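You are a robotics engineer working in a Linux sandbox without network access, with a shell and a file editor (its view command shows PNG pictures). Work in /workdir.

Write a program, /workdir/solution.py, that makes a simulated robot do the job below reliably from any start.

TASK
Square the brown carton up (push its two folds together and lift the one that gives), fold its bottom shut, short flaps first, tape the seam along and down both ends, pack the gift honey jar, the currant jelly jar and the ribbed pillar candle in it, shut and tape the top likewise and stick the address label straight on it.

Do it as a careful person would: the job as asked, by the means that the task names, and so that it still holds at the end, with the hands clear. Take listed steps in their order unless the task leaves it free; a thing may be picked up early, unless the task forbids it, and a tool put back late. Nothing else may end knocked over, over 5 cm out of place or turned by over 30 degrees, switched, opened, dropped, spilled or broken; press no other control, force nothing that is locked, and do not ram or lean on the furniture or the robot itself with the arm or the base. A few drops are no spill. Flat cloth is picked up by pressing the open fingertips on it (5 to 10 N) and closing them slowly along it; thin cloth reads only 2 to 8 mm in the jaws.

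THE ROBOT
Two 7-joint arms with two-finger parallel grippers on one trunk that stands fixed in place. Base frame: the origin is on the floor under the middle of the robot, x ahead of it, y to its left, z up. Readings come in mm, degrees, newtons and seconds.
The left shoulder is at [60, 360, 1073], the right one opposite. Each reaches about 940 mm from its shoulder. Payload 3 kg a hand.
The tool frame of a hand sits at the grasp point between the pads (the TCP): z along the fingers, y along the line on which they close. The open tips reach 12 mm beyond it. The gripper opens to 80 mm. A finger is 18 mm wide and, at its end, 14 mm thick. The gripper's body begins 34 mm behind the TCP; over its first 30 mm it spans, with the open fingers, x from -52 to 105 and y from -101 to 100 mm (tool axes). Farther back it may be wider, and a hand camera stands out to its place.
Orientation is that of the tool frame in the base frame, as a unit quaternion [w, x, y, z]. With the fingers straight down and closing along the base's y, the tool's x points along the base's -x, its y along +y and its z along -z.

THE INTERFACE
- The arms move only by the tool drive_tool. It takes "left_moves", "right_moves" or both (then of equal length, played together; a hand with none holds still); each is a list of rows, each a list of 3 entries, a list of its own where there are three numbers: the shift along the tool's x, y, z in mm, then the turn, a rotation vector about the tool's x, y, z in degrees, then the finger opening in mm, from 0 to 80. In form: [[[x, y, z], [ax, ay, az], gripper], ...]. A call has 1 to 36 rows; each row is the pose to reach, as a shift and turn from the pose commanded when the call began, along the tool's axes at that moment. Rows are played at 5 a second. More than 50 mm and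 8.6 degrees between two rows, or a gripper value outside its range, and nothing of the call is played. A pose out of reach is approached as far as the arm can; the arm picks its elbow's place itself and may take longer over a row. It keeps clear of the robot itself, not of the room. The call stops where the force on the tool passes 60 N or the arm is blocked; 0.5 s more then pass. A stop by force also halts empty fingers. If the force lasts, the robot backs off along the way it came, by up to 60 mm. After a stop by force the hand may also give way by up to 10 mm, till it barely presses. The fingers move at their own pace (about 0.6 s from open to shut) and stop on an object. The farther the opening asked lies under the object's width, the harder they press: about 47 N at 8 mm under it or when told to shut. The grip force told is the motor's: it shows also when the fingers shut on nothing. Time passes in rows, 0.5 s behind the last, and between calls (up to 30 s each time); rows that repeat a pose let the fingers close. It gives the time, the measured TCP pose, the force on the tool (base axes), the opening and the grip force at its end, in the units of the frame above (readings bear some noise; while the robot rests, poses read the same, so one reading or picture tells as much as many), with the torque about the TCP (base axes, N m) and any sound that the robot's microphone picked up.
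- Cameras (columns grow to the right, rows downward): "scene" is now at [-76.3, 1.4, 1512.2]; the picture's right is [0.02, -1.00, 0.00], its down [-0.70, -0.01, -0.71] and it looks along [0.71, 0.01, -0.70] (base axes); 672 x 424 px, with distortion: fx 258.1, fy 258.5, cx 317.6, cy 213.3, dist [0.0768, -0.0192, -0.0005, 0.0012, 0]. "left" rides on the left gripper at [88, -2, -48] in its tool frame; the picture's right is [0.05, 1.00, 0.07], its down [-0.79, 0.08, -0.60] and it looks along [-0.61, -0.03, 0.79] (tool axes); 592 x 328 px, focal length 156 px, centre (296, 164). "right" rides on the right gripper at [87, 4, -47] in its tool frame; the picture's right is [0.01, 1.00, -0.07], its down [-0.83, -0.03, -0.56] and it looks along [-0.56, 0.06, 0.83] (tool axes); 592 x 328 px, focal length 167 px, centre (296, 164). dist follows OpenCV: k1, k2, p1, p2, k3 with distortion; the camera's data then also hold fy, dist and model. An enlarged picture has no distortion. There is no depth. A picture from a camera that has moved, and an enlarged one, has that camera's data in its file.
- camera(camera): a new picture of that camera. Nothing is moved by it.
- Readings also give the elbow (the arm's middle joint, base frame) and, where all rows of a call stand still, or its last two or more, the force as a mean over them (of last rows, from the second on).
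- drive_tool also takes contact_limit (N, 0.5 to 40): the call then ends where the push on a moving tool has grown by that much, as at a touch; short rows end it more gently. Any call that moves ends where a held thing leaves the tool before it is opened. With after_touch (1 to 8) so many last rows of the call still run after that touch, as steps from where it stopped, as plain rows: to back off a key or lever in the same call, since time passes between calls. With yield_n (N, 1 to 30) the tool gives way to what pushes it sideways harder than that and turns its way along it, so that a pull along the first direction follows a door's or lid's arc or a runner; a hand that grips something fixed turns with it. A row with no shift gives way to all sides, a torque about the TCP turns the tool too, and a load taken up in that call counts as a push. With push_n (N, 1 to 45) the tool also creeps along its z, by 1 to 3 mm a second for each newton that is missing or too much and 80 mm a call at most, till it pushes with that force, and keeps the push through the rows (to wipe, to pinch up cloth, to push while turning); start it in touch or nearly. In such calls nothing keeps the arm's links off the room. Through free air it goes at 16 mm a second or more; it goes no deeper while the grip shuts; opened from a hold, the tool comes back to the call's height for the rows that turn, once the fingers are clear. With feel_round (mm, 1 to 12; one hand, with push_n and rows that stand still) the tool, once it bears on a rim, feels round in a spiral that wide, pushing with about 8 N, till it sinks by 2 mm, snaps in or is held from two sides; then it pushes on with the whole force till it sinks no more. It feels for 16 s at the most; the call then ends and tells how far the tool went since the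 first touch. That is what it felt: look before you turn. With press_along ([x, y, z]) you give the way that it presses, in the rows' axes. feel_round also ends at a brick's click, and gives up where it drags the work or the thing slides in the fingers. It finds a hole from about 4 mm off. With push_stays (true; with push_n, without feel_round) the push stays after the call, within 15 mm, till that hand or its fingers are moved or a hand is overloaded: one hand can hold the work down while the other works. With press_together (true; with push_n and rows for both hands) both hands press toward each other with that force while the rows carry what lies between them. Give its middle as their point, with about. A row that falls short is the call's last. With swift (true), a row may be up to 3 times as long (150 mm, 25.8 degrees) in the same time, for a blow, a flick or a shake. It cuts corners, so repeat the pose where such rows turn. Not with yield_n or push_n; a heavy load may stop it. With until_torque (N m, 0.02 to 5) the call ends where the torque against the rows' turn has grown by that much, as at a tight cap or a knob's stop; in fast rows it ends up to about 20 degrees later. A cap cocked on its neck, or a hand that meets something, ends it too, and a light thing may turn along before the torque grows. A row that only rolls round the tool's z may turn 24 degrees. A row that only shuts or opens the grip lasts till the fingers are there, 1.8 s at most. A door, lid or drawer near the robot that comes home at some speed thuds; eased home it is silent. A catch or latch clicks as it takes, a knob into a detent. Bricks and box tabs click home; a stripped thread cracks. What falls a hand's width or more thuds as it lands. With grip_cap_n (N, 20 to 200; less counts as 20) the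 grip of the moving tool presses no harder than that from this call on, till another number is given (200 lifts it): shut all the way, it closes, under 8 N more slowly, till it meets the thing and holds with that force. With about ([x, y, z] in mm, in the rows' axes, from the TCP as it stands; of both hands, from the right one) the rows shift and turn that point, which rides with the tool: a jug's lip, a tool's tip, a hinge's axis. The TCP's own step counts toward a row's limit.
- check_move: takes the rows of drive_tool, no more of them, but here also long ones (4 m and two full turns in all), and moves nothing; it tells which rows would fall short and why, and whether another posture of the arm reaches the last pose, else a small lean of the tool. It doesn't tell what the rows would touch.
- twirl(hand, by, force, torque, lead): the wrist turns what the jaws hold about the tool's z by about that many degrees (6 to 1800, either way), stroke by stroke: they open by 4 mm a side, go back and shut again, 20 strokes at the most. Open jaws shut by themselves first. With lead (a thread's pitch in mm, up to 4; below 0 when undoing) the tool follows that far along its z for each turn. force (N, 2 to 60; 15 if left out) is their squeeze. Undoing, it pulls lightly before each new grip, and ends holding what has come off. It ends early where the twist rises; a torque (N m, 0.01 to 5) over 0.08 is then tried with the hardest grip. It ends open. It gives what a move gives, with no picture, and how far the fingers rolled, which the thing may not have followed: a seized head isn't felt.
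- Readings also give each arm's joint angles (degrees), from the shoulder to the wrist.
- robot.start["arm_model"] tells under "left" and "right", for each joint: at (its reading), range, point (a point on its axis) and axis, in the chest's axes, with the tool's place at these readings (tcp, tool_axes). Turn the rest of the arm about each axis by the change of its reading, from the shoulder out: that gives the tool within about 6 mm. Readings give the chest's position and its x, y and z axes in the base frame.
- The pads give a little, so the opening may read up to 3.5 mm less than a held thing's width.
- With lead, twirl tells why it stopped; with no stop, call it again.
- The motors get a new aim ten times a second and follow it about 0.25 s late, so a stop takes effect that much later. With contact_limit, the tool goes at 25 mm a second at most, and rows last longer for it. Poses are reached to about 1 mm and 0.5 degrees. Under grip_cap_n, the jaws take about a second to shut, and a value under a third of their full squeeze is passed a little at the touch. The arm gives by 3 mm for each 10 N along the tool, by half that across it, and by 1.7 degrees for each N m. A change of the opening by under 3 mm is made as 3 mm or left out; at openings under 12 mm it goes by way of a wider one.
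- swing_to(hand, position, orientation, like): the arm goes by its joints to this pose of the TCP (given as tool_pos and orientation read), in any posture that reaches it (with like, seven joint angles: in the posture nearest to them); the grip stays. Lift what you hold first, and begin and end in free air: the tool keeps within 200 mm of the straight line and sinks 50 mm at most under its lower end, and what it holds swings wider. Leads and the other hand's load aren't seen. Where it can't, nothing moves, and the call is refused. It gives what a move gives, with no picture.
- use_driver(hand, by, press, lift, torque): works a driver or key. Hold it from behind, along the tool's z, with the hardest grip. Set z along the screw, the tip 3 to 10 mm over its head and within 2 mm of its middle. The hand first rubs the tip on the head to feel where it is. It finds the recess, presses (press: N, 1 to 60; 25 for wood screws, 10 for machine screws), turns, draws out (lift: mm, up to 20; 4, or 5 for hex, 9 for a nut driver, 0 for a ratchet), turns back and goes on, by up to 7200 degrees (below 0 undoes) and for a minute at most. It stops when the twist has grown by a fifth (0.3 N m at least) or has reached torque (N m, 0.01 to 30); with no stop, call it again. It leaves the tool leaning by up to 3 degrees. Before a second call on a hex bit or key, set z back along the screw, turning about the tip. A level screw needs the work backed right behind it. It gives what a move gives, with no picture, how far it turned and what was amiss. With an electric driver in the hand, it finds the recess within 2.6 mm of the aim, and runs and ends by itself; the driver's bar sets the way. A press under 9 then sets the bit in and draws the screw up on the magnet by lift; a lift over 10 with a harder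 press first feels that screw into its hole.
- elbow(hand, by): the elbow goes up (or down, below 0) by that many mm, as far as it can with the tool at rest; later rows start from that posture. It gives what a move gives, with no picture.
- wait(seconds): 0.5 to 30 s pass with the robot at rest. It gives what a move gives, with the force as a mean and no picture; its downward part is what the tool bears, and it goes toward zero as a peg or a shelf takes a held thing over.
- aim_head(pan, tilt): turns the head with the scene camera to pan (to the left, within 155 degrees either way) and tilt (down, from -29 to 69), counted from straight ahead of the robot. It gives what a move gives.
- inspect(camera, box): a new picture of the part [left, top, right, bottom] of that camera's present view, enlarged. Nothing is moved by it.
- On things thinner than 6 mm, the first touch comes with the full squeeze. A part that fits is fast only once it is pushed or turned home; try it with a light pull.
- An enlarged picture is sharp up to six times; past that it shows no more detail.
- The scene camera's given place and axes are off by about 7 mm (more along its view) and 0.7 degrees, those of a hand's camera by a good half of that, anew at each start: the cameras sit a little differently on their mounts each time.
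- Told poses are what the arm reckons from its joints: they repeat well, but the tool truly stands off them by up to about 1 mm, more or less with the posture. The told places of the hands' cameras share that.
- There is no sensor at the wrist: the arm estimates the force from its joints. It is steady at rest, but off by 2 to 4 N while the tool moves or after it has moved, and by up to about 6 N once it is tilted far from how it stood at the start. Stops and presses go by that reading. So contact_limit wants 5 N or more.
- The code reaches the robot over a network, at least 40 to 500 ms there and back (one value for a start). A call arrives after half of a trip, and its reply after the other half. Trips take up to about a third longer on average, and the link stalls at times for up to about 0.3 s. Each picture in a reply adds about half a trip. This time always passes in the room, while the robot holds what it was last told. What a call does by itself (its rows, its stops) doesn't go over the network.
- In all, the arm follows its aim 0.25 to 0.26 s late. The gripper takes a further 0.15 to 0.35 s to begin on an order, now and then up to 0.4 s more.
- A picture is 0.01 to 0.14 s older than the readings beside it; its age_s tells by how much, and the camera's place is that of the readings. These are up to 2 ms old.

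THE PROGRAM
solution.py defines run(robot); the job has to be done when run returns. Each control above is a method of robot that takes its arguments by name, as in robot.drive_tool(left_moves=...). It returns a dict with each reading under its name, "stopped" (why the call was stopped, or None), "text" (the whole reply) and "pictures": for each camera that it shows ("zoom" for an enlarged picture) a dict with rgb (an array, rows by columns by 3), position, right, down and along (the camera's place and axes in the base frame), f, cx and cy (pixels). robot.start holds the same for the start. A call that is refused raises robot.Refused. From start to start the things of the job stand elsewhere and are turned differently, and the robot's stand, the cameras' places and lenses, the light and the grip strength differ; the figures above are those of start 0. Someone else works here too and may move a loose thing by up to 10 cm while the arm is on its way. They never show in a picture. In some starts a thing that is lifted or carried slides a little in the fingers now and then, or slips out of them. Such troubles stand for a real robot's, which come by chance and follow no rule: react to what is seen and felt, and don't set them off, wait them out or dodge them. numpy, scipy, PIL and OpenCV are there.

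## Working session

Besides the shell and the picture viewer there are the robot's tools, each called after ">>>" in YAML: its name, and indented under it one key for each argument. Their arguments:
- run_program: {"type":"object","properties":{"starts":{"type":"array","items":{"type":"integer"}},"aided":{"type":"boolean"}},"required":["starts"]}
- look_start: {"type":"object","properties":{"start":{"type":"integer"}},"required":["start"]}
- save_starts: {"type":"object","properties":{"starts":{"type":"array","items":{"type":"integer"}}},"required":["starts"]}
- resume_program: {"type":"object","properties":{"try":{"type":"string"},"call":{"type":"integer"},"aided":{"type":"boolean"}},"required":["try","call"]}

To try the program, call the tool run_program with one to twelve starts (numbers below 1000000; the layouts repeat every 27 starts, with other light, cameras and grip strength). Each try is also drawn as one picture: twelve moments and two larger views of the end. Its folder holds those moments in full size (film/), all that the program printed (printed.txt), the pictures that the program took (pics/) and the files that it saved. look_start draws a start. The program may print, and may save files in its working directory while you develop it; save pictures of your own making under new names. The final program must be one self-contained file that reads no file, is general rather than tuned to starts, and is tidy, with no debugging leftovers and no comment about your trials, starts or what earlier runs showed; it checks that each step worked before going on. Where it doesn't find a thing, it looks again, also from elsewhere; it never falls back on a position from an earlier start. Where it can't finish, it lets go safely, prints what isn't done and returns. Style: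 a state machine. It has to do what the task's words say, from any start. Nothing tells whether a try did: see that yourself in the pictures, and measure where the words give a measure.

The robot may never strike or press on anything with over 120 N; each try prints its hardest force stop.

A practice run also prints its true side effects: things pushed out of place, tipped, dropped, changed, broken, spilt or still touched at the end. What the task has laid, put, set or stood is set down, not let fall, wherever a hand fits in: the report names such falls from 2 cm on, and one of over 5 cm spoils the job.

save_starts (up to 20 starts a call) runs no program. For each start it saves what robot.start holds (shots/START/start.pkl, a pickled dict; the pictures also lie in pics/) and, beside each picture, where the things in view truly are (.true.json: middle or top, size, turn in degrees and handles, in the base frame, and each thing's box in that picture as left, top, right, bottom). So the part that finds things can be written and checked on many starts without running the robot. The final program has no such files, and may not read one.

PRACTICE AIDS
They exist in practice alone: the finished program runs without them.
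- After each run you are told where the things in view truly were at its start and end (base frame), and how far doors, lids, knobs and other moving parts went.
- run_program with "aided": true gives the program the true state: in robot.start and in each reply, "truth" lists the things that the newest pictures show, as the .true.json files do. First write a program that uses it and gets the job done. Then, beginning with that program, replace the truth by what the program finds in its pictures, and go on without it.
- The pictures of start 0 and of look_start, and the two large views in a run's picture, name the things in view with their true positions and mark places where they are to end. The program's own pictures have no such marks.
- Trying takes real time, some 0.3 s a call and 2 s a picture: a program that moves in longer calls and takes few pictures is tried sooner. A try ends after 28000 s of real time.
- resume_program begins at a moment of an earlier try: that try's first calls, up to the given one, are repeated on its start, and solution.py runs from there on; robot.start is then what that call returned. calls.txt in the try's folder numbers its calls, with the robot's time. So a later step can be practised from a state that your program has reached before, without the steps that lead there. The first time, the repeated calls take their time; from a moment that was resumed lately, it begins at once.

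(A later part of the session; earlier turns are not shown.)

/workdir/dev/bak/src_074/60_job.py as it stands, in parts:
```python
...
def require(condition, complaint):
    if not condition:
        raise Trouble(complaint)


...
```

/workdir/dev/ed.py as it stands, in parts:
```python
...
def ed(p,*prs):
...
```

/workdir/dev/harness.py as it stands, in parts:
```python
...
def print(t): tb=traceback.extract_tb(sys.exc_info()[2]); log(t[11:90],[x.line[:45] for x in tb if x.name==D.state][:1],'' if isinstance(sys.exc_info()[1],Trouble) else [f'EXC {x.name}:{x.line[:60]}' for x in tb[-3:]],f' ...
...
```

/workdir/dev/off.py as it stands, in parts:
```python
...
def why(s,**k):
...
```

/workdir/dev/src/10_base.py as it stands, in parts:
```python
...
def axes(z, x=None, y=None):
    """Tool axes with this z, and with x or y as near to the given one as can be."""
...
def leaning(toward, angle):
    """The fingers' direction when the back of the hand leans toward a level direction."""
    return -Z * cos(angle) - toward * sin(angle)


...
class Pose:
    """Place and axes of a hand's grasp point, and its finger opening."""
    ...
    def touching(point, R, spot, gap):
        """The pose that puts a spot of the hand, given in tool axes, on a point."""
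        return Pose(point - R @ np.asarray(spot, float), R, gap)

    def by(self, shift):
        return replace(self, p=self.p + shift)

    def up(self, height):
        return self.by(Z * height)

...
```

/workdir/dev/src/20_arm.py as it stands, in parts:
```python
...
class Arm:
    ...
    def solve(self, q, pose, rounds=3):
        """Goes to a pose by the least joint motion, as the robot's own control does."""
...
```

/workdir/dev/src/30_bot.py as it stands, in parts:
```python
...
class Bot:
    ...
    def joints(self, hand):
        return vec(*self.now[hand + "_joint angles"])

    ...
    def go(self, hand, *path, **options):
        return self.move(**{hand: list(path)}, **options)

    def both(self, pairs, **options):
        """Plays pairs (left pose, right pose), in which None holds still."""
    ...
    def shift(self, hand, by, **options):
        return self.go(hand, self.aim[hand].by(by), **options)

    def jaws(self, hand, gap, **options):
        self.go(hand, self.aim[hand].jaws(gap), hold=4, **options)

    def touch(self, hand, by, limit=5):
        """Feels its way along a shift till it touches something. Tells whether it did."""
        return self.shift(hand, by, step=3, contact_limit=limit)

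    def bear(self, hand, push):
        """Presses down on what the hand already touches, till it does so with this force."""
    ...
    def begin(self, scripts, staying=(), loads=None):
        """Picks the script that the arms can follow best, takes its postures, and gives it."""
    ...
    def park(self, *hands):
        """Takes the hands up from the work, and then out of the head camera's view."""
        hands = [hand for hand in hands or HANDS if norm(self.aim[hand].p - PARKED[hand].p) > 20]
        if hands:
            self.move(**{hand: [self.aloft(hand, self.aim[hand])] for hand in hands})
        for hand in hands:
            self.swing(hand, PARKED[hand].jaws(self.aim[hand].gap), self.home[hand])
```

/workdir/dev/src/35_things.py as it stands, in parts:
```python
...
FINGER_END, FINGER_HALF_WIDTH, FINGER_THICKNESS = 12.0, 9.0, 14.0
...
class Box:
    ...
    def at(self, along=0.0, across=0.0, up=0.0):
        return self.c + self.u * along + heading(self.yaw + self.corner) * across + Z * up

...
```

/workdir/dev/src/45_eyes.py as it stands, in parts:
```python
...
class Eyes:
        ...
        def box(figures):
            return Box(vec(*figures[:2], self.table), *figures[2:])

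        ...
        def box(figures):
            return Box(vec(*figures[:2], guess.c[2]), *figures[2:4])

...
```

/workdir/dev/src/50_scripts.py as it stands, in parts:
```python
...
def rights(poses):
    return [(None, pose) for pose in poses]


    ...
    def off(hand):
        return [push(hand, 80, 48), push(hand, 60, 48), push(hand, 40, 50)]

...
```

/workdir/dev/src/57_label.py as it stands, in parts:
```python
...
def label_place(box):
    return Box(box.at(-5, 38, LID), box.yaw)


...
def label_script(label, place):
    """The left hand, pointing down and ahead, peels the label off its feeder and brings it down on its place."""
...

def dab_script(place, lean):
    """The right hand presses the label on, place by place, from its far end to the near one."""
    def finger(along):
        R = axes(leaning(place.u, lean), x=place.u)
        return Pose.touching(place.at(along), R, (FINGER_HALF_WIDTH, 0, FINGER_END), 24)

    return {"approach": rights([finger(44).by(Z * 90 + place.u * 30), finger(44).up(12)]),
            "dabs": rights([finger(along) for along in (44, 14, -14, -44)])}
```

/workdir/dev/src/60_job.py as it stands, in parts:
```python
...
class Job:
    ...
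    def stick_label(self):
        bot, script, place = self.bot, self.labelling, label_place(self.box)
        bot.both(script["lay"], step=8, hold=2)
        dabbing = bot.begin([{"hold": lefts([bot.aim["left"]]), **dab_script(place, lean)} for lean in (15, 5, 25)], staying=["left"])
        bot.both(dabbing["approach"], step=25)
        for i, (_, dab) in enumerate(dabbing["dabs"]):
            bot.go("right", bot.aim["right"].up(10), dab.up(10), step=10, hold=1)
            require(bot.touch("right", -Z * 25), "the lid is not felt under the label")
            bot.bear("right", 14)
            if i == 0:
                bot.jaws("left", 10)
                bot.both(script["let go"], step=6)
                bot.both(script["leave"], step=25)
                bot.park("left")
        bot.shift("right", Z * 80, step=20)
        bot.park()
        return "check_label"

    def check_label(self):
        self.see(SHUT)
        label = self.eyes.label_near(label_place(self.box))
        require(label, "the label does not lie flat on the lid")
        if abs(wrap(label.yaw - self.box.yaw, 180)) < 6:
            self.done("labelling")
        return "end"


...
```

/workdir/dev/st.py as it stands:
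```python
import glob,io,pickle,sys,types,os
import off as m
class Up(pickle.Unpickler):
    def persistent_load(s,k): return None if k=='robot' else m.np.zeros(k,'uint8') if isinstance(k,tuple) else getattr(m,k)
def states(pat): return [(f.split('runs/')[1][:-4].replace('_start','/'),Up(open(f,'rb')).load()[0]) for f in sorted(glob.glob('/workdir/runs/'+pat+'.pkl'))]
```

```bash
cd /workdir/dev; cat src/50_scripts.py | sed -n 1,60p; grep -n "^def " src/50_scripts.py; sed -n '/^def carry_script/,$p' src/50_scripts.py
```

```text
# ---------------------------------------------------------------- the hands on the carton
# A script is a dict of named parts; a part is a list of (left pose, right pose), None holding still.

def lanes(script):
    """The paths of the two hands through a whole script, side by side."""
    pairs = [pair for part in script.values() for pair in part]
    paths = {}
    for hand, poses in zip(HANDS, zip(*pairs)):
        last = next((pose for pose in poses if pose), None)
        if last:
            paths[hand] = [last := pose or last for pose in poses]
    return paths


def lefts(poses):
    return [(pose, None) for pose in poses]


def rights(poses):
    return [(None, pose) for pose in poses]


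def only(hand, poses):
    return lefts(poses) if hand == "left" else rights(poses)


def pusher(point, out, lean, side, gap=80.0, pitch=0.0):
    """An open hand outside a flap, its inner finger on a point.

    The hand leans outward by lean and is turned about out by pitch; side picks where its camera is.
    """
    R = turn(out, pitch) @ axes(leaning(out, lean), y=out * side)
    corner = FINGER_HALF_WIDTH * min(1.0, abs(pitch) / 10) * -np.sign(R[2, 0])
    return Pose.touching(point, R, (corner, -side * (gap / 2 + FINGER_THICKNESS), FINGER_END), gap)


def square_script(flat, lying):
    """The left finger stops the left fold; the right hand takes the right fold, lifts it and leans it over.

    Of flat and lying, c is the middle of the wall that rests on the table.
    """
    def stop(box, ahead, tilt):
        point = box.at(ahead - 110, 0, 18 * sin(tilt))
        return Pose.touching(point, axes(leaning(-box.u, tilt), x=-box.u), (-FINGER_HALF_WIDTH, 0, FINGER_END), 40)

    def hook(box, along, height, tilt):
        return Pose.touching(box.at(along, 0, height), axes(leaning(box.u, tilt), y=-box.u), (0, -40, FINGER_END), 80)

    def opening(angle):
        share = np.interp(angle, [30, 100], [0, 1])
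        box = Box(flat.c + (lying.c - flat.c) * share, flat.yaw + (lying.yaw - flat.yaw) * share)
        squeeze = np.interp(angle, [10, 40], [5.5, 1.5])
        height = np.interp(angle, [2, 30, 60, 90], [3.9, 1, -1, -4]) + 160 * sin(angle)
        return (stop(box, squeeze - max(0, 5 - 81 * cos(angle) / sin(angle)), np.interp(angle, [30, 70], [8, 33])),
                hook(box, 110 + 160 * cos(angle) - squeeze, height, np.interp(angle, [30, 70], [9, 5.7])))

    def over(angle, height):
        return hook(lying, 108.5 + 160 * cos(min(angle, 128)), 160 * sin(angle) - 1 + height, 5.7)
6:def lanes(script):
17:def lefts(poses):
21:def rights(poses):
25:def only(hand, poses):
29:def pusher(point, out, lean, side, gap=80.0, pitch=0.0):
39:def square_script(flat, lying):
75:def stand_script(lying, upright, slant):
95:def spread_script(found, box, for_packing):
133:def short_flaps_script(found, box, first, flared, furthest):
180:def fork_pose(box, angle, gap, lift=0.0):
186:def long_flaps_script(box, flaps, sides, pitch):
222:def flip_script(box, goal, dips, kind):
255:def carry_script(hand, start, end, lift):
265:def righting_script(hand, good, fallen, lean, yaw):
281:def nudged(flat, wall, offset, travel):
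288:def flat_edge(flat, wall, offset):
293:def nudge_script(flat, wall, offset, travel):
306:def showing_script(aside):
def carry_script(hand, start, end, lift):
    """A hand takes a thing from above at start, and carries it to end, lift over the table."""
    return {"approach": only(hand, [start.by(-start.R[:, 2] * 40 + Z * 80).jaws(80), start.up(60).jaws(80)]),
            "reach": only(hand, [start.up(30).jaws(66), start.jaws(66)]),
            "lift": only(hand, [start.up(15)]),
            "carry": only(hand, [start.up(lift), end.up(start.p[2] + lift - end.p[2])]),
            "lower": only(hand, [end.up(14)]),
            "leave": only(hand, [end.up(40).jaws(62)])}


def righting_script(hand, good, fallen, lean, yaw):
    """A hand that leans toward the top of a fallen good takes it, swings it upright and turns it by yaw.

    With no lean it only turns the good, to get at it better. Of fallen, c is the middle and u points to the top.
    """
    R = axes(leaning(fallen.u, lean), x=fallen.u * np.sign(45 - lean))
    tip, rise = (90, good.top / 2 + 8 - good.body) if lean else (0, 0)
    grasp = Pose.touching(fallen.at(8), R, (0, 0, 5), 0)
    end = Pose.touching(fallen.at(up=rise), turn(Z, yaw) @ turn(fallen.v, -tip) @ R, (0, 0, 5), 0)
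    before, after = (pose.by(-pose.R[:, 2] * 60).jaws(80) for pose in (grasp, end))
    return {"approach": only(hand, [before.up(70), before]),
            "reach": only(hand, [grasp.jaws(80)]),
            "carry": only(hand, [grasp.up(15), grasp.up(35), end.up(25), end.up(14)]),
            "leave": only(hand, [end.jaws(80), after, after.up(80)])}


def nudged(flat, wall, offset, travel):
    """Where the flat carton ends when its far (LEFT) or right (FAR) edge is pushed, offset from the middle."""
    angle = math.degrees(travel * offset / 110 ** 2)
    middle = flat.at(80) - turn(Z, angle / 2) @ Box(flat.c, flat.yaw).out(wall) * travel
    return Box(middle - heading(flat.yaw + angle) * 80, flat.yaw + angle, flat.corner)


def flat_edge(flat, wall, offset):
    out = Box(flat.c, flat.yaw).out(wall)
    return flat.at(80, 0, 2) + out * (191 if wall[0] else 132) + np.cross(Z, out) * offset


def nudge_script(flat, wall, offset, travel):
    """The open right hand leans over the flat carton and draws it along by an edge."""
    def fingers(travel, gap=0.0):
        box = replace(nudged(flat, wall, offset, travel), corner=90)
        out = box.out(wall)
        point = flat_edge(box, wall, offset) + out * gap
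        return Pose.touching(point, axes(leaning(-out, 15 if wall[0] else 28), x=out), (-FINGER_HALF_WIDTH, 0, FINGER_END), 80)

    return {"approach": rights([fingers(0, 16).by(Z * 110 - X * 30), fingers(0, 16).up(16)]),
            "push": rights([fingers(0, 16)] + [fingers(travel * share, 3) for share in np.linspace(0, 1, 6)]),
            "leave": rights([fingers(travel, 8).up(15), fingers(travel, 0).up(110)])}


def showing_script(aside):
    """Both hands show their open fingers to the head camera, near to it and far from it."""
    def showing(*place):
        away = heading(azimuth(place))
        return Pose(vec(*place) + Y * aside, axes(leaning(away, 15), x=-away), 80)

    return {"show": [(showing(x, left, z), showing(x, right, z))
                     for x, left, right, z in ((450, 160, -260, 1130), (470, 260, -130, 1000), (650, 120, -400, 890))]}
```

```bash
cd /workdir/dev; cat > e1.py <<'EOF'
from ed import ed
ed('57', ('def dab_script(place, lean):','for along in (44, 14, -14, -44)])}\n'), '''def dab_script(place, lean, labelling):
    """The right hand presses the label on from its far end to the near one; the left lets go after the first dab."""
    def finger(along):
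        R = axes(leaning(place.u, lean), x=place.u)
        return Pose.touching(place.at(along), R, (FINGER_HALF_WIDTH, 0, FINGER_END), 24)

    return {"approach": [(labelling["lay"][-1][0], finger(44).by(Z * 90 + place.u * 30)), (None, finger(44).up(12))],
            "first dab": rights([finger(44)]),
            "let go": labelling["let go"] + labelling["leave"],
            "dabs": rights([finger(along) for along in (14, -14, -44)])}
''')
ed('60', ('        dabbing = bot.begin([{"hold"','        bot.shift("right", Z * 80, step=20)\n'), '''        dabbing = bot.begin([dab_script(place, lean, script) for lean in (25, 18, 10)], staying=["left"])
        bot.both(dabbing["approach"], step=25)
        self.dab(dabbing["first dab"])
        bot.jaws("left", 10)
        bot.both(script["let go"], step=6)
        bot.both(script["leave"], step=25)
        bot.park("left")
        self.dab(dabbing["dabs"])
        bot.shift("right", Z * 80, step=20)
''', '''    def check_label(self):''', '''    def dab(self, dabs):
        bot = self.bot
        for _, dab in dabs:
            bot.go("right", bot.aim["right"].up(10), dab.up(10), step=10, hold=1)
            require(bot.touch("right", -Z * 25), "the lid is not felt under the label")
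            bot.bear("right", 14)

    def check_label(self):''')
EOF
cat ed.py; python e1.py; sed -n '/def stick_label/,/def check_label/p' src/60_job.py; sed -n '/^def dab_script/,$p' src/57_label.py
```

```text
import glob
def ed(p,*prs):
    p=glob.glob(f'/workdir/dev/src/{p}*')[0] if p[0].isdigit() else p; s=open(p).read()
    for a,b in zip(prs[::2],prs[1::2]):
        if isinstance(a,tuple): i=s.index(a[0]); j=s.index(a[1],i) if a[1] else len(s); s=s[:i]+b+s[j:]
        else:
            assert a in s,a
            s=s.replace(a,b)
    open(p,'w').write(s)
    def stick_label(self):
        bot, script, place = self.bot, self.labelling, label_place(self.box)
        bot.both(script["lay"], step=8, hold=2)
        dabbing = bot.begin([dab_script(place, lean, script) for lean in (25, 18, 10)], staying=["left"])
        bot.both(dabbing["approach"], step=25)
        self.dab(dabbing["first dab"])
        bot.jaws("left", 10)
        bot.both(script["let go"], step=6)
        bot.both(script["leave"], step=25)
        bot.park("left")
        self.dab(dabbing["dabs"])
        bot.shift("right", Z * 80, step=20)
        bot.shift("right", Z * 80, step=20)
        bot.park()
        return "check_label"

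    def dab(self, dabs):
        bot = self.bot
        for _, dab in dabs:
            bot.go("right", bot.aim["right"].up(10), dab.up(10), step=10, hold=1)
            require(bot.touch("right", -Z * 25), "the lid is not felt under the label")
            bot.bear("right", 14)

    def check_label(self):
def dab_script(place, lean, labelling):
    """The right hand presses the label on from its far end to the near one; the left lets go after the first dab."""
    def finger(along):
        R = axes(leaning(place.u, lean), x=place.u)
        return Pose.touching(place.at(along), R, (FINGER_HALF_WIDTH, 0, FINGER_END), 24)

    return {"approach": [(labelling["lay"][-1][0], finger(44).by(Z * 90 + place.u * 30)), (None, finger(44).up(12))],
            "first dab": rights([finger(44)]),
            "let go": labelling["let go"] + labelling["leave"],
            "dabs": rights([finger(along) for along in (14, -14, -44)])}
for along in (44, 14, -14, -44)])}
```

```bash
cd /workdir/dev; cat > e1.py <<'EOF'
from ed import ed
ed('57', '\nfor along in (44, 14, -14, -44)])}\n', '\n')
ed('60', '''        bot.shift("right", Z * 80, step=20)
        bot.shift("right", Z * 80, step=20)
''','''        bot.shift("right", Z * 80, step=20)
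''')
EOF
python e1.py; cat > t7.py <<'EOF'
from st import *
import off
from off import *
for n,j in states('08*/st_*_stick_label')+states('074*/st_*_stick_label'):
    off.bot=b=j.bot
    sc=label_script(j.label,label_place(j.box))
    # move the left arm through the lay part
    q=b.joints('left')[None]
    for p,_ in sc['lay']: q,_=b.arms['left'].solve(q,p,10)
    b.now['left_joint angles']=q[0].tolist(); b.aim['left']=sc['lay'][-1][0]
    print(n,j.box.c,j.box.yaw)
    for lean in (25,18,10,0):
        print('  ',lean,why(dab_script(label_place(j.box),lean,sc),staying=['left']))
EOF
python t7.py
```

```text
086/1/st_0570_stick_label [ 663. -153.  794.] -30.635246355009496
   25 22 | left 30 (j5 30 @let go1; trunk 138 @aloft) | right 30 (j4 30 @approach0; trunk 107 @dabs2) | apart 49 @first dab0 end+/wside hh 54
   18 22 | left 30 (j5 30 @let go1; trunk 138 @aloft) | right 28 (j2 28 @let go2; trunk 157 @approach0) | apart 46 @first dab0 end+/wside hh 48
   10 18 | left 30 (j5 30 @let go1; trunk 138 @aloft) | right 20 (j2 20 @let go1; trunk 171 @approach0) | apart 37 @first dab0 end+/wside hh 29
   0 11 | left 30 (j5 30 @let go1; trunk 138 @aloft) | right 24 (j2 24 @let go2; trunk 166 @dabs2) | apart 25 @first dab0 end+/l7 hh 4
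086/14/st_0603_stick_label [ 685. -197.  782.] -28.55755607196815
   25 19 | left 30 (j5 31 @let go2; trunk 96 @aloft) | right 19 (j4 19 @approach0; trunk 113 @dabs2) | apart 49 @first dab0 end+/wside hh 54
   18 19 | left 30 (j5 31 @let go2; trunk 96 @aloft) | right 29 (j2 29 @let go2; trunk 155 @approach0) | apart 39 @first dab0 end+/wside hh 48
   10 12 | left 30 (j5 31 @let go2; trunk 96 @aloft) | right 34 (j2 34 @let go2; trunk 158 @approach0) | apart 26 @first dab0 end+/wside hh 29
   0 10 | left 30 (j5 31 @let go2; trunk 96 @aloft) | right 15 (j2 15 @let go2; trunk 180 @dabs2) | apart 22 @first dab0 end+/wside hh 4
086/17/st_0602_stick_label [ 697. -158.  788.] -23.544209305754062
   25 -19 | left 22 (j5 22 @dabs2; trunk 95 @first dab0) | right -19 (j4 -4 @approach0; trunk 104 @dabs2) | apart 49 @first dab0 end+/wside hh 54
   18 15 | left 22 (j5 22 @dabs2; trunk 95 @first dab0) | right 17 (j4 17 @approach0; trunk 123 @approach0) | apart 33 @first dab0 end+/wside hh 48
   10 11 | left 22 (j5 22 @dabs2; trunk 95 @first dab0) | right 28 (j2 28 @let go2; trunk 149 @approach0) | apart 24 @first dab0 end+/wside hh 29
   0 6 | left 22 (j5 22 @dabs2; trunk 95 @first dab0) | right 33 (j2 33 @let go1; trunk 153 @approach0) | apart 15 @first dab0 end+/wside hh 4
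074/8/st_0496_stick_label [ 679. -152.  800.] -31.572694274753644
   25 19 | left 30 (j6 30 @dabs2; trunk 130 @approach0) | right 19 (j4 19 @approach0; trunk 117 @aloft) | apart 50 @first dab0 end+/wside hh 54
   18 21 | left 30 (j6 30 @dabs2; trunk 130 @approach0) | right 30 (j2 30 @let go1; trunk 149 @approach0) | apart 43 @first dab0 end+/wside hh 48
   10 14 | left 30 (j6 30 @dabs2; trunk 130 @approach0) | right 35 (j2 35 @let go2; trunk 151 @approach0) | apart 30 @first dab0 end+/wside hh 29
   0 9 | left 30 (j6 30 @dabs2; trunk 130 @approach0) | right 40 (j2 40 @let go2; trunk 150 @approach0) | apart 21 @first dab0 end+/wside hh 4
```

```bash
cd /workdir/dev; cat tr.sh lt.sh; ./lt.sh 86/13 2>/dev/null | head -30; ls ../runs/086_start13 | head -50 | tr '\n' ' '; grep -n "left the\|STOP" ../runs/08[46]*/trace.txt ../runs/07*/trace.txt | cut -c1-330
```

```text
#!/bin/bash
# tr.sh RUN[/START] from to [l|r]
d=$(ls -d /workdir/runs/$(printf %03d ${1%/*})_*$([[ $1 == */* ]] && echo start${1#*/}) | head -1)
awk -F'|' -v a=$2 -v b=$3 -v h=$4 '{split($1,w," "); if(w[1]>=a&&w[1]<=b&&w[3]!="insp"&&w[3]!="swin"){sub(/ [0-9]+s driv/,"",$1); print $1 (h=="r"?"":$2) (h=="l"?"":$3) $4}}' $d/trace.txt | sed 's/[a-z_]*>\([a-z_]*\) /\1 /' | tr -s ' '
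#!/bin/bash
# lt.sh RUN : states and troubles only
for d in $(ls -d /workdir/runs/$(printf %03d $1)_* | sort -V); do echo "## ${d##*start}: $(grep -E '^=|^[a-z_]+:|FAIL|BAD|STOP|EXC|label on|thud|backing' $d/log.txt | grep -vE '^=(survey|prepare|feel|find_tube|find_side)' | cut -c1-${2:-150} | sed 's/^=\([a-z]\)[a-z]*_\([a-z][a-z]\)[a-z]*@/\1\2@/; s/^=\([a-z]\{3\}\)[a-z]*@/\1@/' | tr '\n' ' ' | tr -s ' ')"; done
## 0: cwa@30 nud@57 squ@75 sup@93 lyin 693,-99,-26,88 fit 0.25 FAIL spr@106 fsh@125 flo@156 fgu@180 tap@191 cta@255 tov@265 turn_over: the flap is not in the jaws ['require(bot.gap("right") > 2, "the flap is no'] @275 tov@284 turn_over: the flap is not in the jaws ['require(bot.gap("right") > 2, "the flap is no'] @295 tov@304 turn_over: the arms cannot reach the work ['script = bot.begin(scripts)'] @304 == end @306 t=607 
## 1: cwa@30 cwa@57 nud@85 squ@103 sup@121 lyin 667,-106,-26,88 fit 0.20 FAIL spr@134 fsh@153 flo@183 fgu@206 tap@217 cta@287 tov@297 spr@318 pac@342 pac@363 pac@383 pac@402 pac@421 fsh@421 flo@449 fgu@470 tap@481 cta@551 mro@561 tla@563 sla@570 cla@597 label on lid -3,5,0 turn 0.3 == end @599 t=1287 
## 2: cwa@30 cwa@57 cwa@74 cwa@90 good pil [583.0, 151.0, 779.0]0 FAIL good pil [583.0, 151.0, 779.0]0 FAIL cwa@109 cwa@136 cwa@153 cwa@169 cwa@185 cwa@201 cwa@217 cwa@233 cwa@249 cwa@265 cwa@281 cwa@297 survey: the work does not get on [] @303 survey: the work does not get on [] @305 survey: the work does not get on [] @307 == end @309 t=411 
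## 3: cwa@30 cwa@57 clear_way: the honey jar is not in the jaws ['self.move_aside(min(self.in_way, key=lambda g'] @64 fgo@69 cwa@80 squ@108 sup@126 lyin 663,-105,-26,88 fit 0.24 FAIL spr@139 fsh@158 flo@188 fgu@212 tap@223 cta@292 tov@302 spr@324 pac@351 pac@372 good hon [592.0, -158.0, 778.0]0 FAIL good hon [592.0, -158.0, 778.0]0 FAIL good hon [592.0, -158.0, 778.0]0 FAIL good hon [592.0, -158.0, 778.0]0 FAIL pack: the honey jar does not stand where it was set down ['self.carry(good, place, scripts)'] @397 fgo@401 pac@402 good hon [592.0, -158.0, 778.0]0 FAIL good hon [592.0, -158.0, 778.0]0 FAIL pac@414 pack: a hand met something in its way ['self.carry(good, place, scripts)'] @419 fgo@423 pac@424 good hon [587.0, -158.0, 778.0]0 FAIL good hon [587.0, -158.0, 778.0]0 FAIL good hon [587.0, -158.0, 778.0]0 FAIL pack: the honey jar is not to be seen from the right hand ['self.carry(good, place, scripts)'] @432 fgo@436 pac@437 good hon [587.0, -158.0, 778.0]0 FAIL good hon [587.0, -158.0, 778.0]0 FAIL good hon [587.0, -158.0, 778.0]0 FAIL pack: the honey jar is not to be seen from the right hand ['self.carry(good, place, scripts)'] @445 == end @449 t=823 
## 4:  lyin 705,-211,-73,88 fit 0.26 FAIL labe ? FAIL gun ? FAIL cwa@40 lyin 705,-211,-73,88 fit 0.26 FAIL labe ? FAIL gun ? FAIL nud@77 lyin 705,-211,-73,2 fit 0.28 FAIL nudge: the carton is not to be seen as it should be ['self.approach_flat(script)'] @80 lyin 705,-211,-73,88 fit 0.25 FAIL labe ? FAIL gun ? FAIL nud@104 lyin 705,-211,-73,2 fit 0.27 FAIL nudge: the carton is not to be seen as it should be ['self.approach_flat(script)'] @107 lyin 705,-211,-73,88 fit 0.25 FAIL labe ? FAIL gun ? FAIL nud@131 lyin 705,-211,-73,2 fit 0.28 FAIL nudge: the carton is not to be seen as it should be ['self.approach_flat(script)']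 @134 == end @138 t=221 
## 6: cwa@30 cwa@57 nud@85 nud@103 survey: there is no room to open the carton ['require(self.opening, "there is no room to op'] @121 survey: there is no room to open the carton ['require(self.opening, "there is no room to op'] @133 survey: there is no room to open the carton ['require(self.opening, "there is no room to op'] @145 == end @147 t=194 
## 9: cwa@30 clear_way: there is no room for the jelly jar ['self.move_aside(min(self.in_way, key=lambda g'] @31 fgo@33 cwa@43 clear_way: there is no room for the jelly jar ['self.move_aside(min(self.in_way, key=lambda g'] @44 fgo@46 cwa@56 clear_way: there is no room for the jelly jar ['self.move_aside(min(self.in_way, key=lambda g'] @57 == end @59 t=64 
## 13: cwa@30 cwa@46 cwa@73 nud@101 nud@119 squ@137 sup@155 lyin 669,-146,-26,88 fit 0.32 FAIL spr@168 fsh@187 flo@217 fgu@242 tap@253 [272] climb:20 r 813,-259,1126 F1,1,1 g0 heard: snap, thud STOP row 6 (right hand): the held thing left the tool; the commanded pose is no tape: stopped in row 6 (right hand): the held thing left the tool; the commande ['run.climb()'] @272 fca@278 hsh@281 fgu@286 gun ? FAIL fetch_gun: the arms cannot reach the work ['self.taping = script = bot.begin([tape_script'] @291 fgu@293 gun ? FAIL fetch_gun: the arms cannot reach the work ['self.taping = script = bot.begin([tape_script'] @298 fgu@300 gun ? FAIL fetch_gun: the arms cannot reach the work ['self.taping = script = bot.begin([tape_script'] @305 == end @309 t=655 
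## 14: cwa@30 nud@57 squ@75 sup@93 lyin 681,-146,-26,88 fit 0.25 FAIL spr@106 fsh@125 flo@151 fgu@173 tap@184 cta@253 tov@263 spr@285 pac@310 pac@331 pac@351 pac@371 pac@391 pac@410 pac@418 good pil [665.0, 16.0, 761.0]0 FAIL pack: the pillar candle is not to be seen from the right hand ['self.carry(good, place, scripts)'] @422 fgo@426 pac@427 pac@434 pac@452 fsh@452 flo@481 fgu@504 tap@515 cta@584 mro@594 tla@596 sla@603 cla@630 label on lid -1,-0,0 turn -0.5 == end @632 t=1364 
## 17: cwa@30 cwa@57 nud@85 squ@103 sup@121 lyin 699,-104,-26,88 fit 0.27 FAIL spr@134 fsh@153 flo@184 fgu@209 tap@220 cta@286 tov@296 spr@317 pac@341 good hon [645.0, -140.0, 780.0]0 FAIL good hon [645.0, -140.0, 780.0]0 FAIL good hon [645.0, -140.0, 780.0]0 FAIL good hon [645.0, -140.0, 780.0]0 FAIL pack: the honey jar does not stand where it was set down ['self.carry(good, place, scripts)'] @367 fgo@371 good hon [645.0, -140.0, 780.0]0 FAIL pac@375 pac@395 pac@414 pac@433 pac@452 fsh@452 flo@480 fgu@504 tap@515 cta@583 mro@593 tla@595 sla@602 stick_label: the arms cannot reach the work ['dabbing = bot.begin([{"hold": lefts([bot.aim['] @603 cla@608 label on lid 5,-5,0 turn 0.3 == end @610 t=1206 
calls.txt film film.png log.txt pics printed.txt see_0022_lying_carton_.pkl see_0024_label_.pkl see_0027_gun_.pkl see_0028_good_hon.pkl see_0029_good_jel.pkl see_0030_good_pil.pkl see_0034_good_below_jel.pkl see_0038_lying_carton_.pkl see_0040_label_.pkl see_0043_gun_.pkl see_0044_good_hon.pkl see_0045_good_jel.pkl see_0046_good_pil.pkl see_0050_good_below_jel.pkl see_0060_good_below_jel.pkl see_0065_lying_carton_.pkl see_0067_label_.pkl see_0070_gun_.pkl see_0071_good_hon.pkl see_0072_good_jel.pkl see_0073_good_pil.pkl see_0078_good_below_pil.pkl see_0088_good_below_pil.pkl see_0093_lying_carton_.pkl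 see_0095_label_.pkl see_0098_gun_.pkl see_0099_good_hon.pkl see_0100_good_jel.pkl see_0101_good_pil.pkl see_0104_lying_carton_.pkl see_0111_lying_carton_.pkl see_0113_label_.pkl see_0116_gun_.pkl see_0117_good_hon.pkl see_0118_good_jel.pkl see_0119_good_pil.pkl see_0122_lying_carton_.pkl see_0129_lying_carton_.pkl see_0131_label_.pkl see_0134_gun_.pkl see_0135_good_hon.pkl see_0136_good_jel.pkl see_0137_good_pil.pkl see_0142_lying_carton_.pkl ../runs/084_start0/trace.txt:38:38 49s driv clear_way>move_aside>carry carry | l* 652,-60,900 F-1,0,0 T0,-0.1,0 g25.2/0 | r 401,-450,1300 F1,3,-1 T-0.3,-0.2,-0.2 g80/0 | stopped in row 4 (left hand): the held thing left the tool; the commanded pose is now the measured one STOP
../runs/084_start4/trace.txt:271:271 601s driv back_off>put_back  | l 700,-101,934 F1,2,4 T-0.2,0,0 g50.3/0 | r* 784,-572,873 F0,3,0 T-0.3,0,0 g0/42 | heard: thud stopped in row 14 (right hand): the held thing left the tool; the commanded pose is now the measured one STOP
../runs/086_start13/trace.txt:272:272 564s driv tape>climb  | l 586,-150,931 F4,4,5 T-0.2,0.5,-0.2 g36.1/0 | r* 813,-259,1126 F1,1,1 T-0.3,-0.1,0.1 g0/44 | heard: snap, thud stopped in row 6 (right hand): the held thing left the tool; the commanded pose is now the measured one STOP
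../runs/079_start3/trace.txt:13:188 371s driv exp  | l 585,-112,934 F-2,4,6 T-0.3,-0.1,-0.1 g36.3/0 | r* 829,-227,1080 F-2,5,-2 T0,-0.1,-0.6 g0/17 | heard: thud STOP
```

```bash
cd /workdir/dev; ./tr.sh 86/13 250 274 r; echo; ./tr.sh 84/4 255 273 r; cat ../runs/086_start13/printed.txt | tail -20; grep -n -i "slip" ../runs/086_start13/calls.txt | head; ls ../runs/086_start13/film
```

```text
250 gently reach r* 707,-720,766 F0,1,0 T-0.1,0,0.2 g63.6/0 
251 jaws r* 707,-719,766 F2,1,1 T-0.2,0.3,0.1 g22.0/58 
252 fetch_gun lift r* 707,-719,915 F0,1,-4 T-0.4,0.3,0.1 g22.0/58 
253 fetch_gun bring r* 610,-404,1042 F0,2,-2 T-0.1,-0.1,0.2 g22.0/58 
254 bear r 609,-404,1044 F1,2,-3 T-0.1,-0.1,0.2 g22.0/58 
255 bear r 609,-404,1044 F1,2,-3 T-0.1,-0.1,0.2 g22.0/58 
256 tape true up r* 662,-307,1043 F-2,0,-3 T-0.4,-0.2,0 g22.0/58 
257 tape rise r* 665,-322,1141 F1,2,-4 T-0.1,-0.2,0.1 g22.0/58 
258 land r* 694,-268,1141 F0,3,-3 T-0.1,0,0 g22.0/58 
259 tape>land>touch r* 695,-268,1116 F0,2,1 T0,-0.2,0.1 g22.0/58 TOUCH
260 tape>land>bear r 694,-268,1115 F0,2,0 T-0.1,-0.2,0.1 g22.0/58 
261 tape>land>bear r 694,-268,1115 F0,2,-1 T-0.1,-0.2,0.1 g22.0/58 
262 tape>land>bear r 694,-268,1115 F0,2,-2 T-0.1,-0.2,0.1 g22.0/58 
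263 climb r* 694,-268,1144 F0,2,-4 T0,-0.2,-0.1 g22.0/58 
264 climb r* 820,-264,1058 F1,2,-3 T-0.2,-0.1,0.2 g22.0/58 
265 climb r* 814,-261,1058 F2,3,-3 T-0.1,-0.1,0.2 g22.0/58 
266 climb r* 808,-259,1059 F3,0,-3 T-0.3,-0.6,0.1 g22.0/58 heard: rip
267 climb r* 809,-260,1059 F5,0,-3 T-0.5,-1.0,0 g22.0/58 
268 climb r* 809,-260,1073 F5,-1,-4 T-0.5,-0.9,0 g22.0/57 heard: rip
269 climb r* 809,-261,1073 F6,-2,-4 T-0.7,-1.3,-0.1 g22.0/58 
270 climb r* 809,-261,1087 F6,-2,-4 T-0.6,-1.3,-0.2 g22.0/58 heard: rip
271 climb r* 808,-259,1103 F4,-1,1 T-0.3,-0.7,0 g22.0/58 heard: rip
272 climb r* 813,-259,1126 F1,1,1 T-0.3,-0.1,0.1 g0/44 heard: snap, thud stopped in row 6 (right hand): the held thing left the tool; the commanded pose is now the measured one STOP
273 566s wait back_off r 813,-259,1126 F1,1,2 T-0.3,-0.1,0.1 g0/44 
274 jaws r* 813,-259,1126 F1,1,2 T-0.3,-0.2,0.1 g16.1/0 

255 roll_to r* 746,-178,1113 F8,5,10 T0.2,0.1,0.5 g21.8/61 heard: rip
256 roll_to r* 715,-166,1113 F7,5,8 T0,0.2,0.4 g21.8/61 heard: rip
257 roll_to r* 685,-155,1113 F7,4,10 T0,0.2,0.4 g21.8/61 heard: rip
258 roll_to r* 653,-142,1113 F7,5,10 T0,0.2,0.3 g21.8/61 heard: rip
259 roll_to r* 623,-131,1113 F6,4,9 T0,0.1,0.3 g21.8/62 heard: rip
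260 descend r* 453,-66,1060 F6,4,-6 T0.2,0.4,0.3 g21.8/61 heard: rip
261 tape>lean r* 453,-65,1047 F5,6,-5 T0.2,0.3,0.1 g21.8/60 
262 tape>lean r* 458,-67,1046 F-1,8,-2 T0.3,0.7,0.2 g21.8/61 heard: rip
263 tape>lean r* 459,-67,1047 F-3,8,-3 T0.3,0.4,-0.1 g21.8/61 
264 tape>lean r* 458,-67,1046 F-2,8,-3 T0.5,0.7,0.2 g21.8/61 
265 tape>lean r* 460,-68,1047 F3,6,-3 T0,0,0.1 g21.8/61 
266 tape>lean r* 461,-69,1046 F3,6,-6 T0.2,0.4,0.1 g21.8/61 
267 tape>lean r* 461,-69,1046 F2,6,-6 T0.3,0.3,-0.1 g21.8/61 
268 tape>lean r* 461,-69,1047 F5,6,-6 T0.3,0.2,0.1 g21.8/61 
269 589s wait back_off r 461,-69,1047 F4,6,-6 T0.4,0.2,0.1 g21.8/61 
270 put_back r* 711,-458,1077 F2,3,-6 T0.1,0.4,0.1 g21.8/61 heard: snap
271 put_back r* 784,-572,873 F0,3,0 T-0.3,0,0 g0/42 heard: thud stopped in row 14 (right hand): the held thing left the tool; the commanded pose is now the measured one STOP
272 603s wait back_off r 784,-572,874 F0,3,0 T-0.3,0,0 g0/41 
273 jaws r* 784,-572,874 F0,3,0 T-0.3,0,0 g15.9/0 
00_0s.png
01_23s.png
02_58s.png
03_85s.png
04_108s.png
05_158s.png
06_204s.png
07_291s.png
08_365s.png
09_458s.png
10_637s.png
11_656s.png
```

View /workdir/runs/086_start13/film.png

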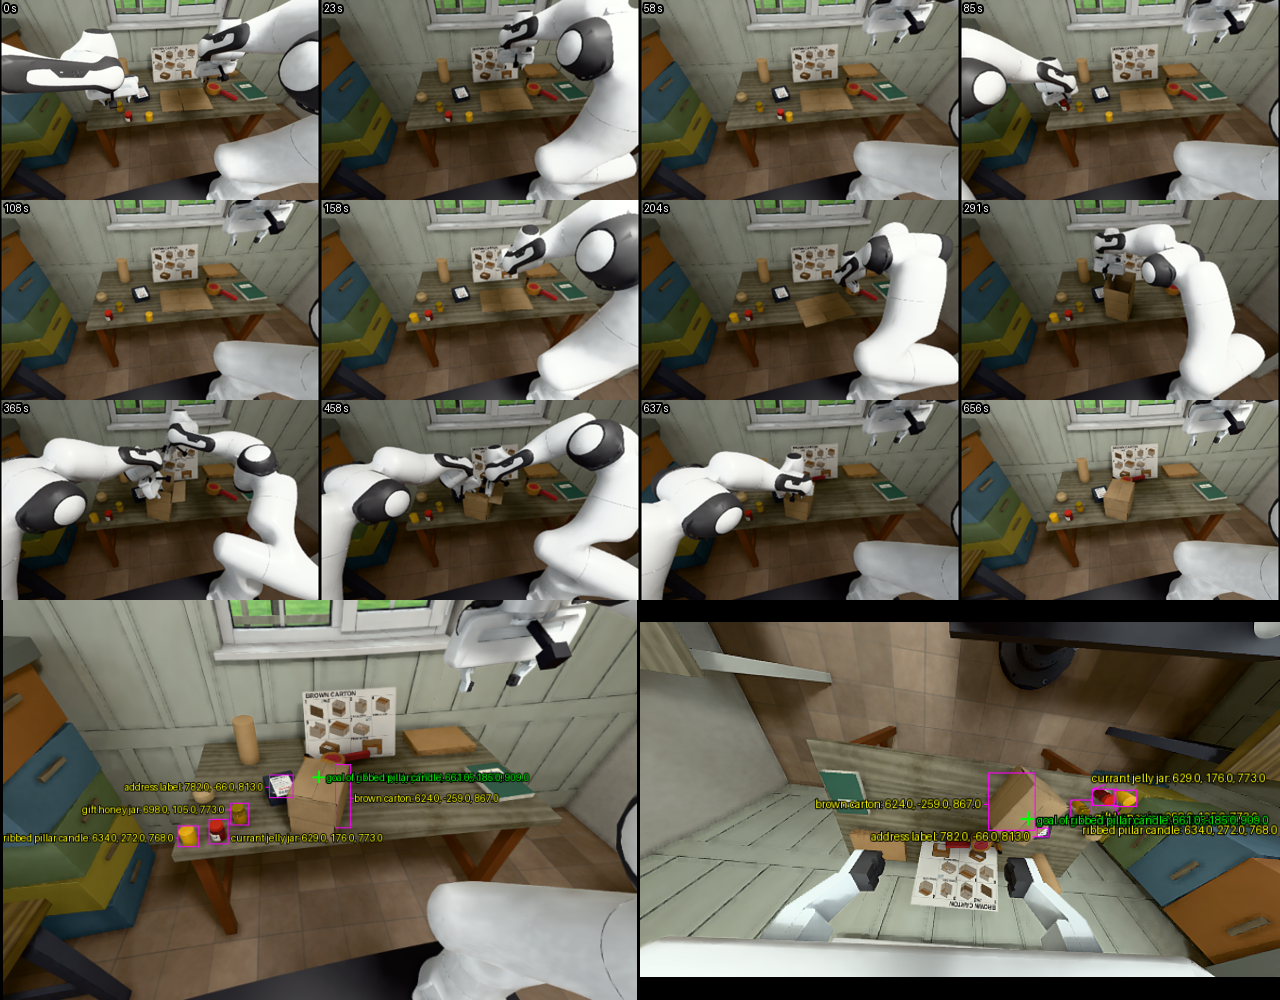

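```bash
cd /workdir/dev; ls x.py 2>/dev/null; python b.py
```

```text
ok
```

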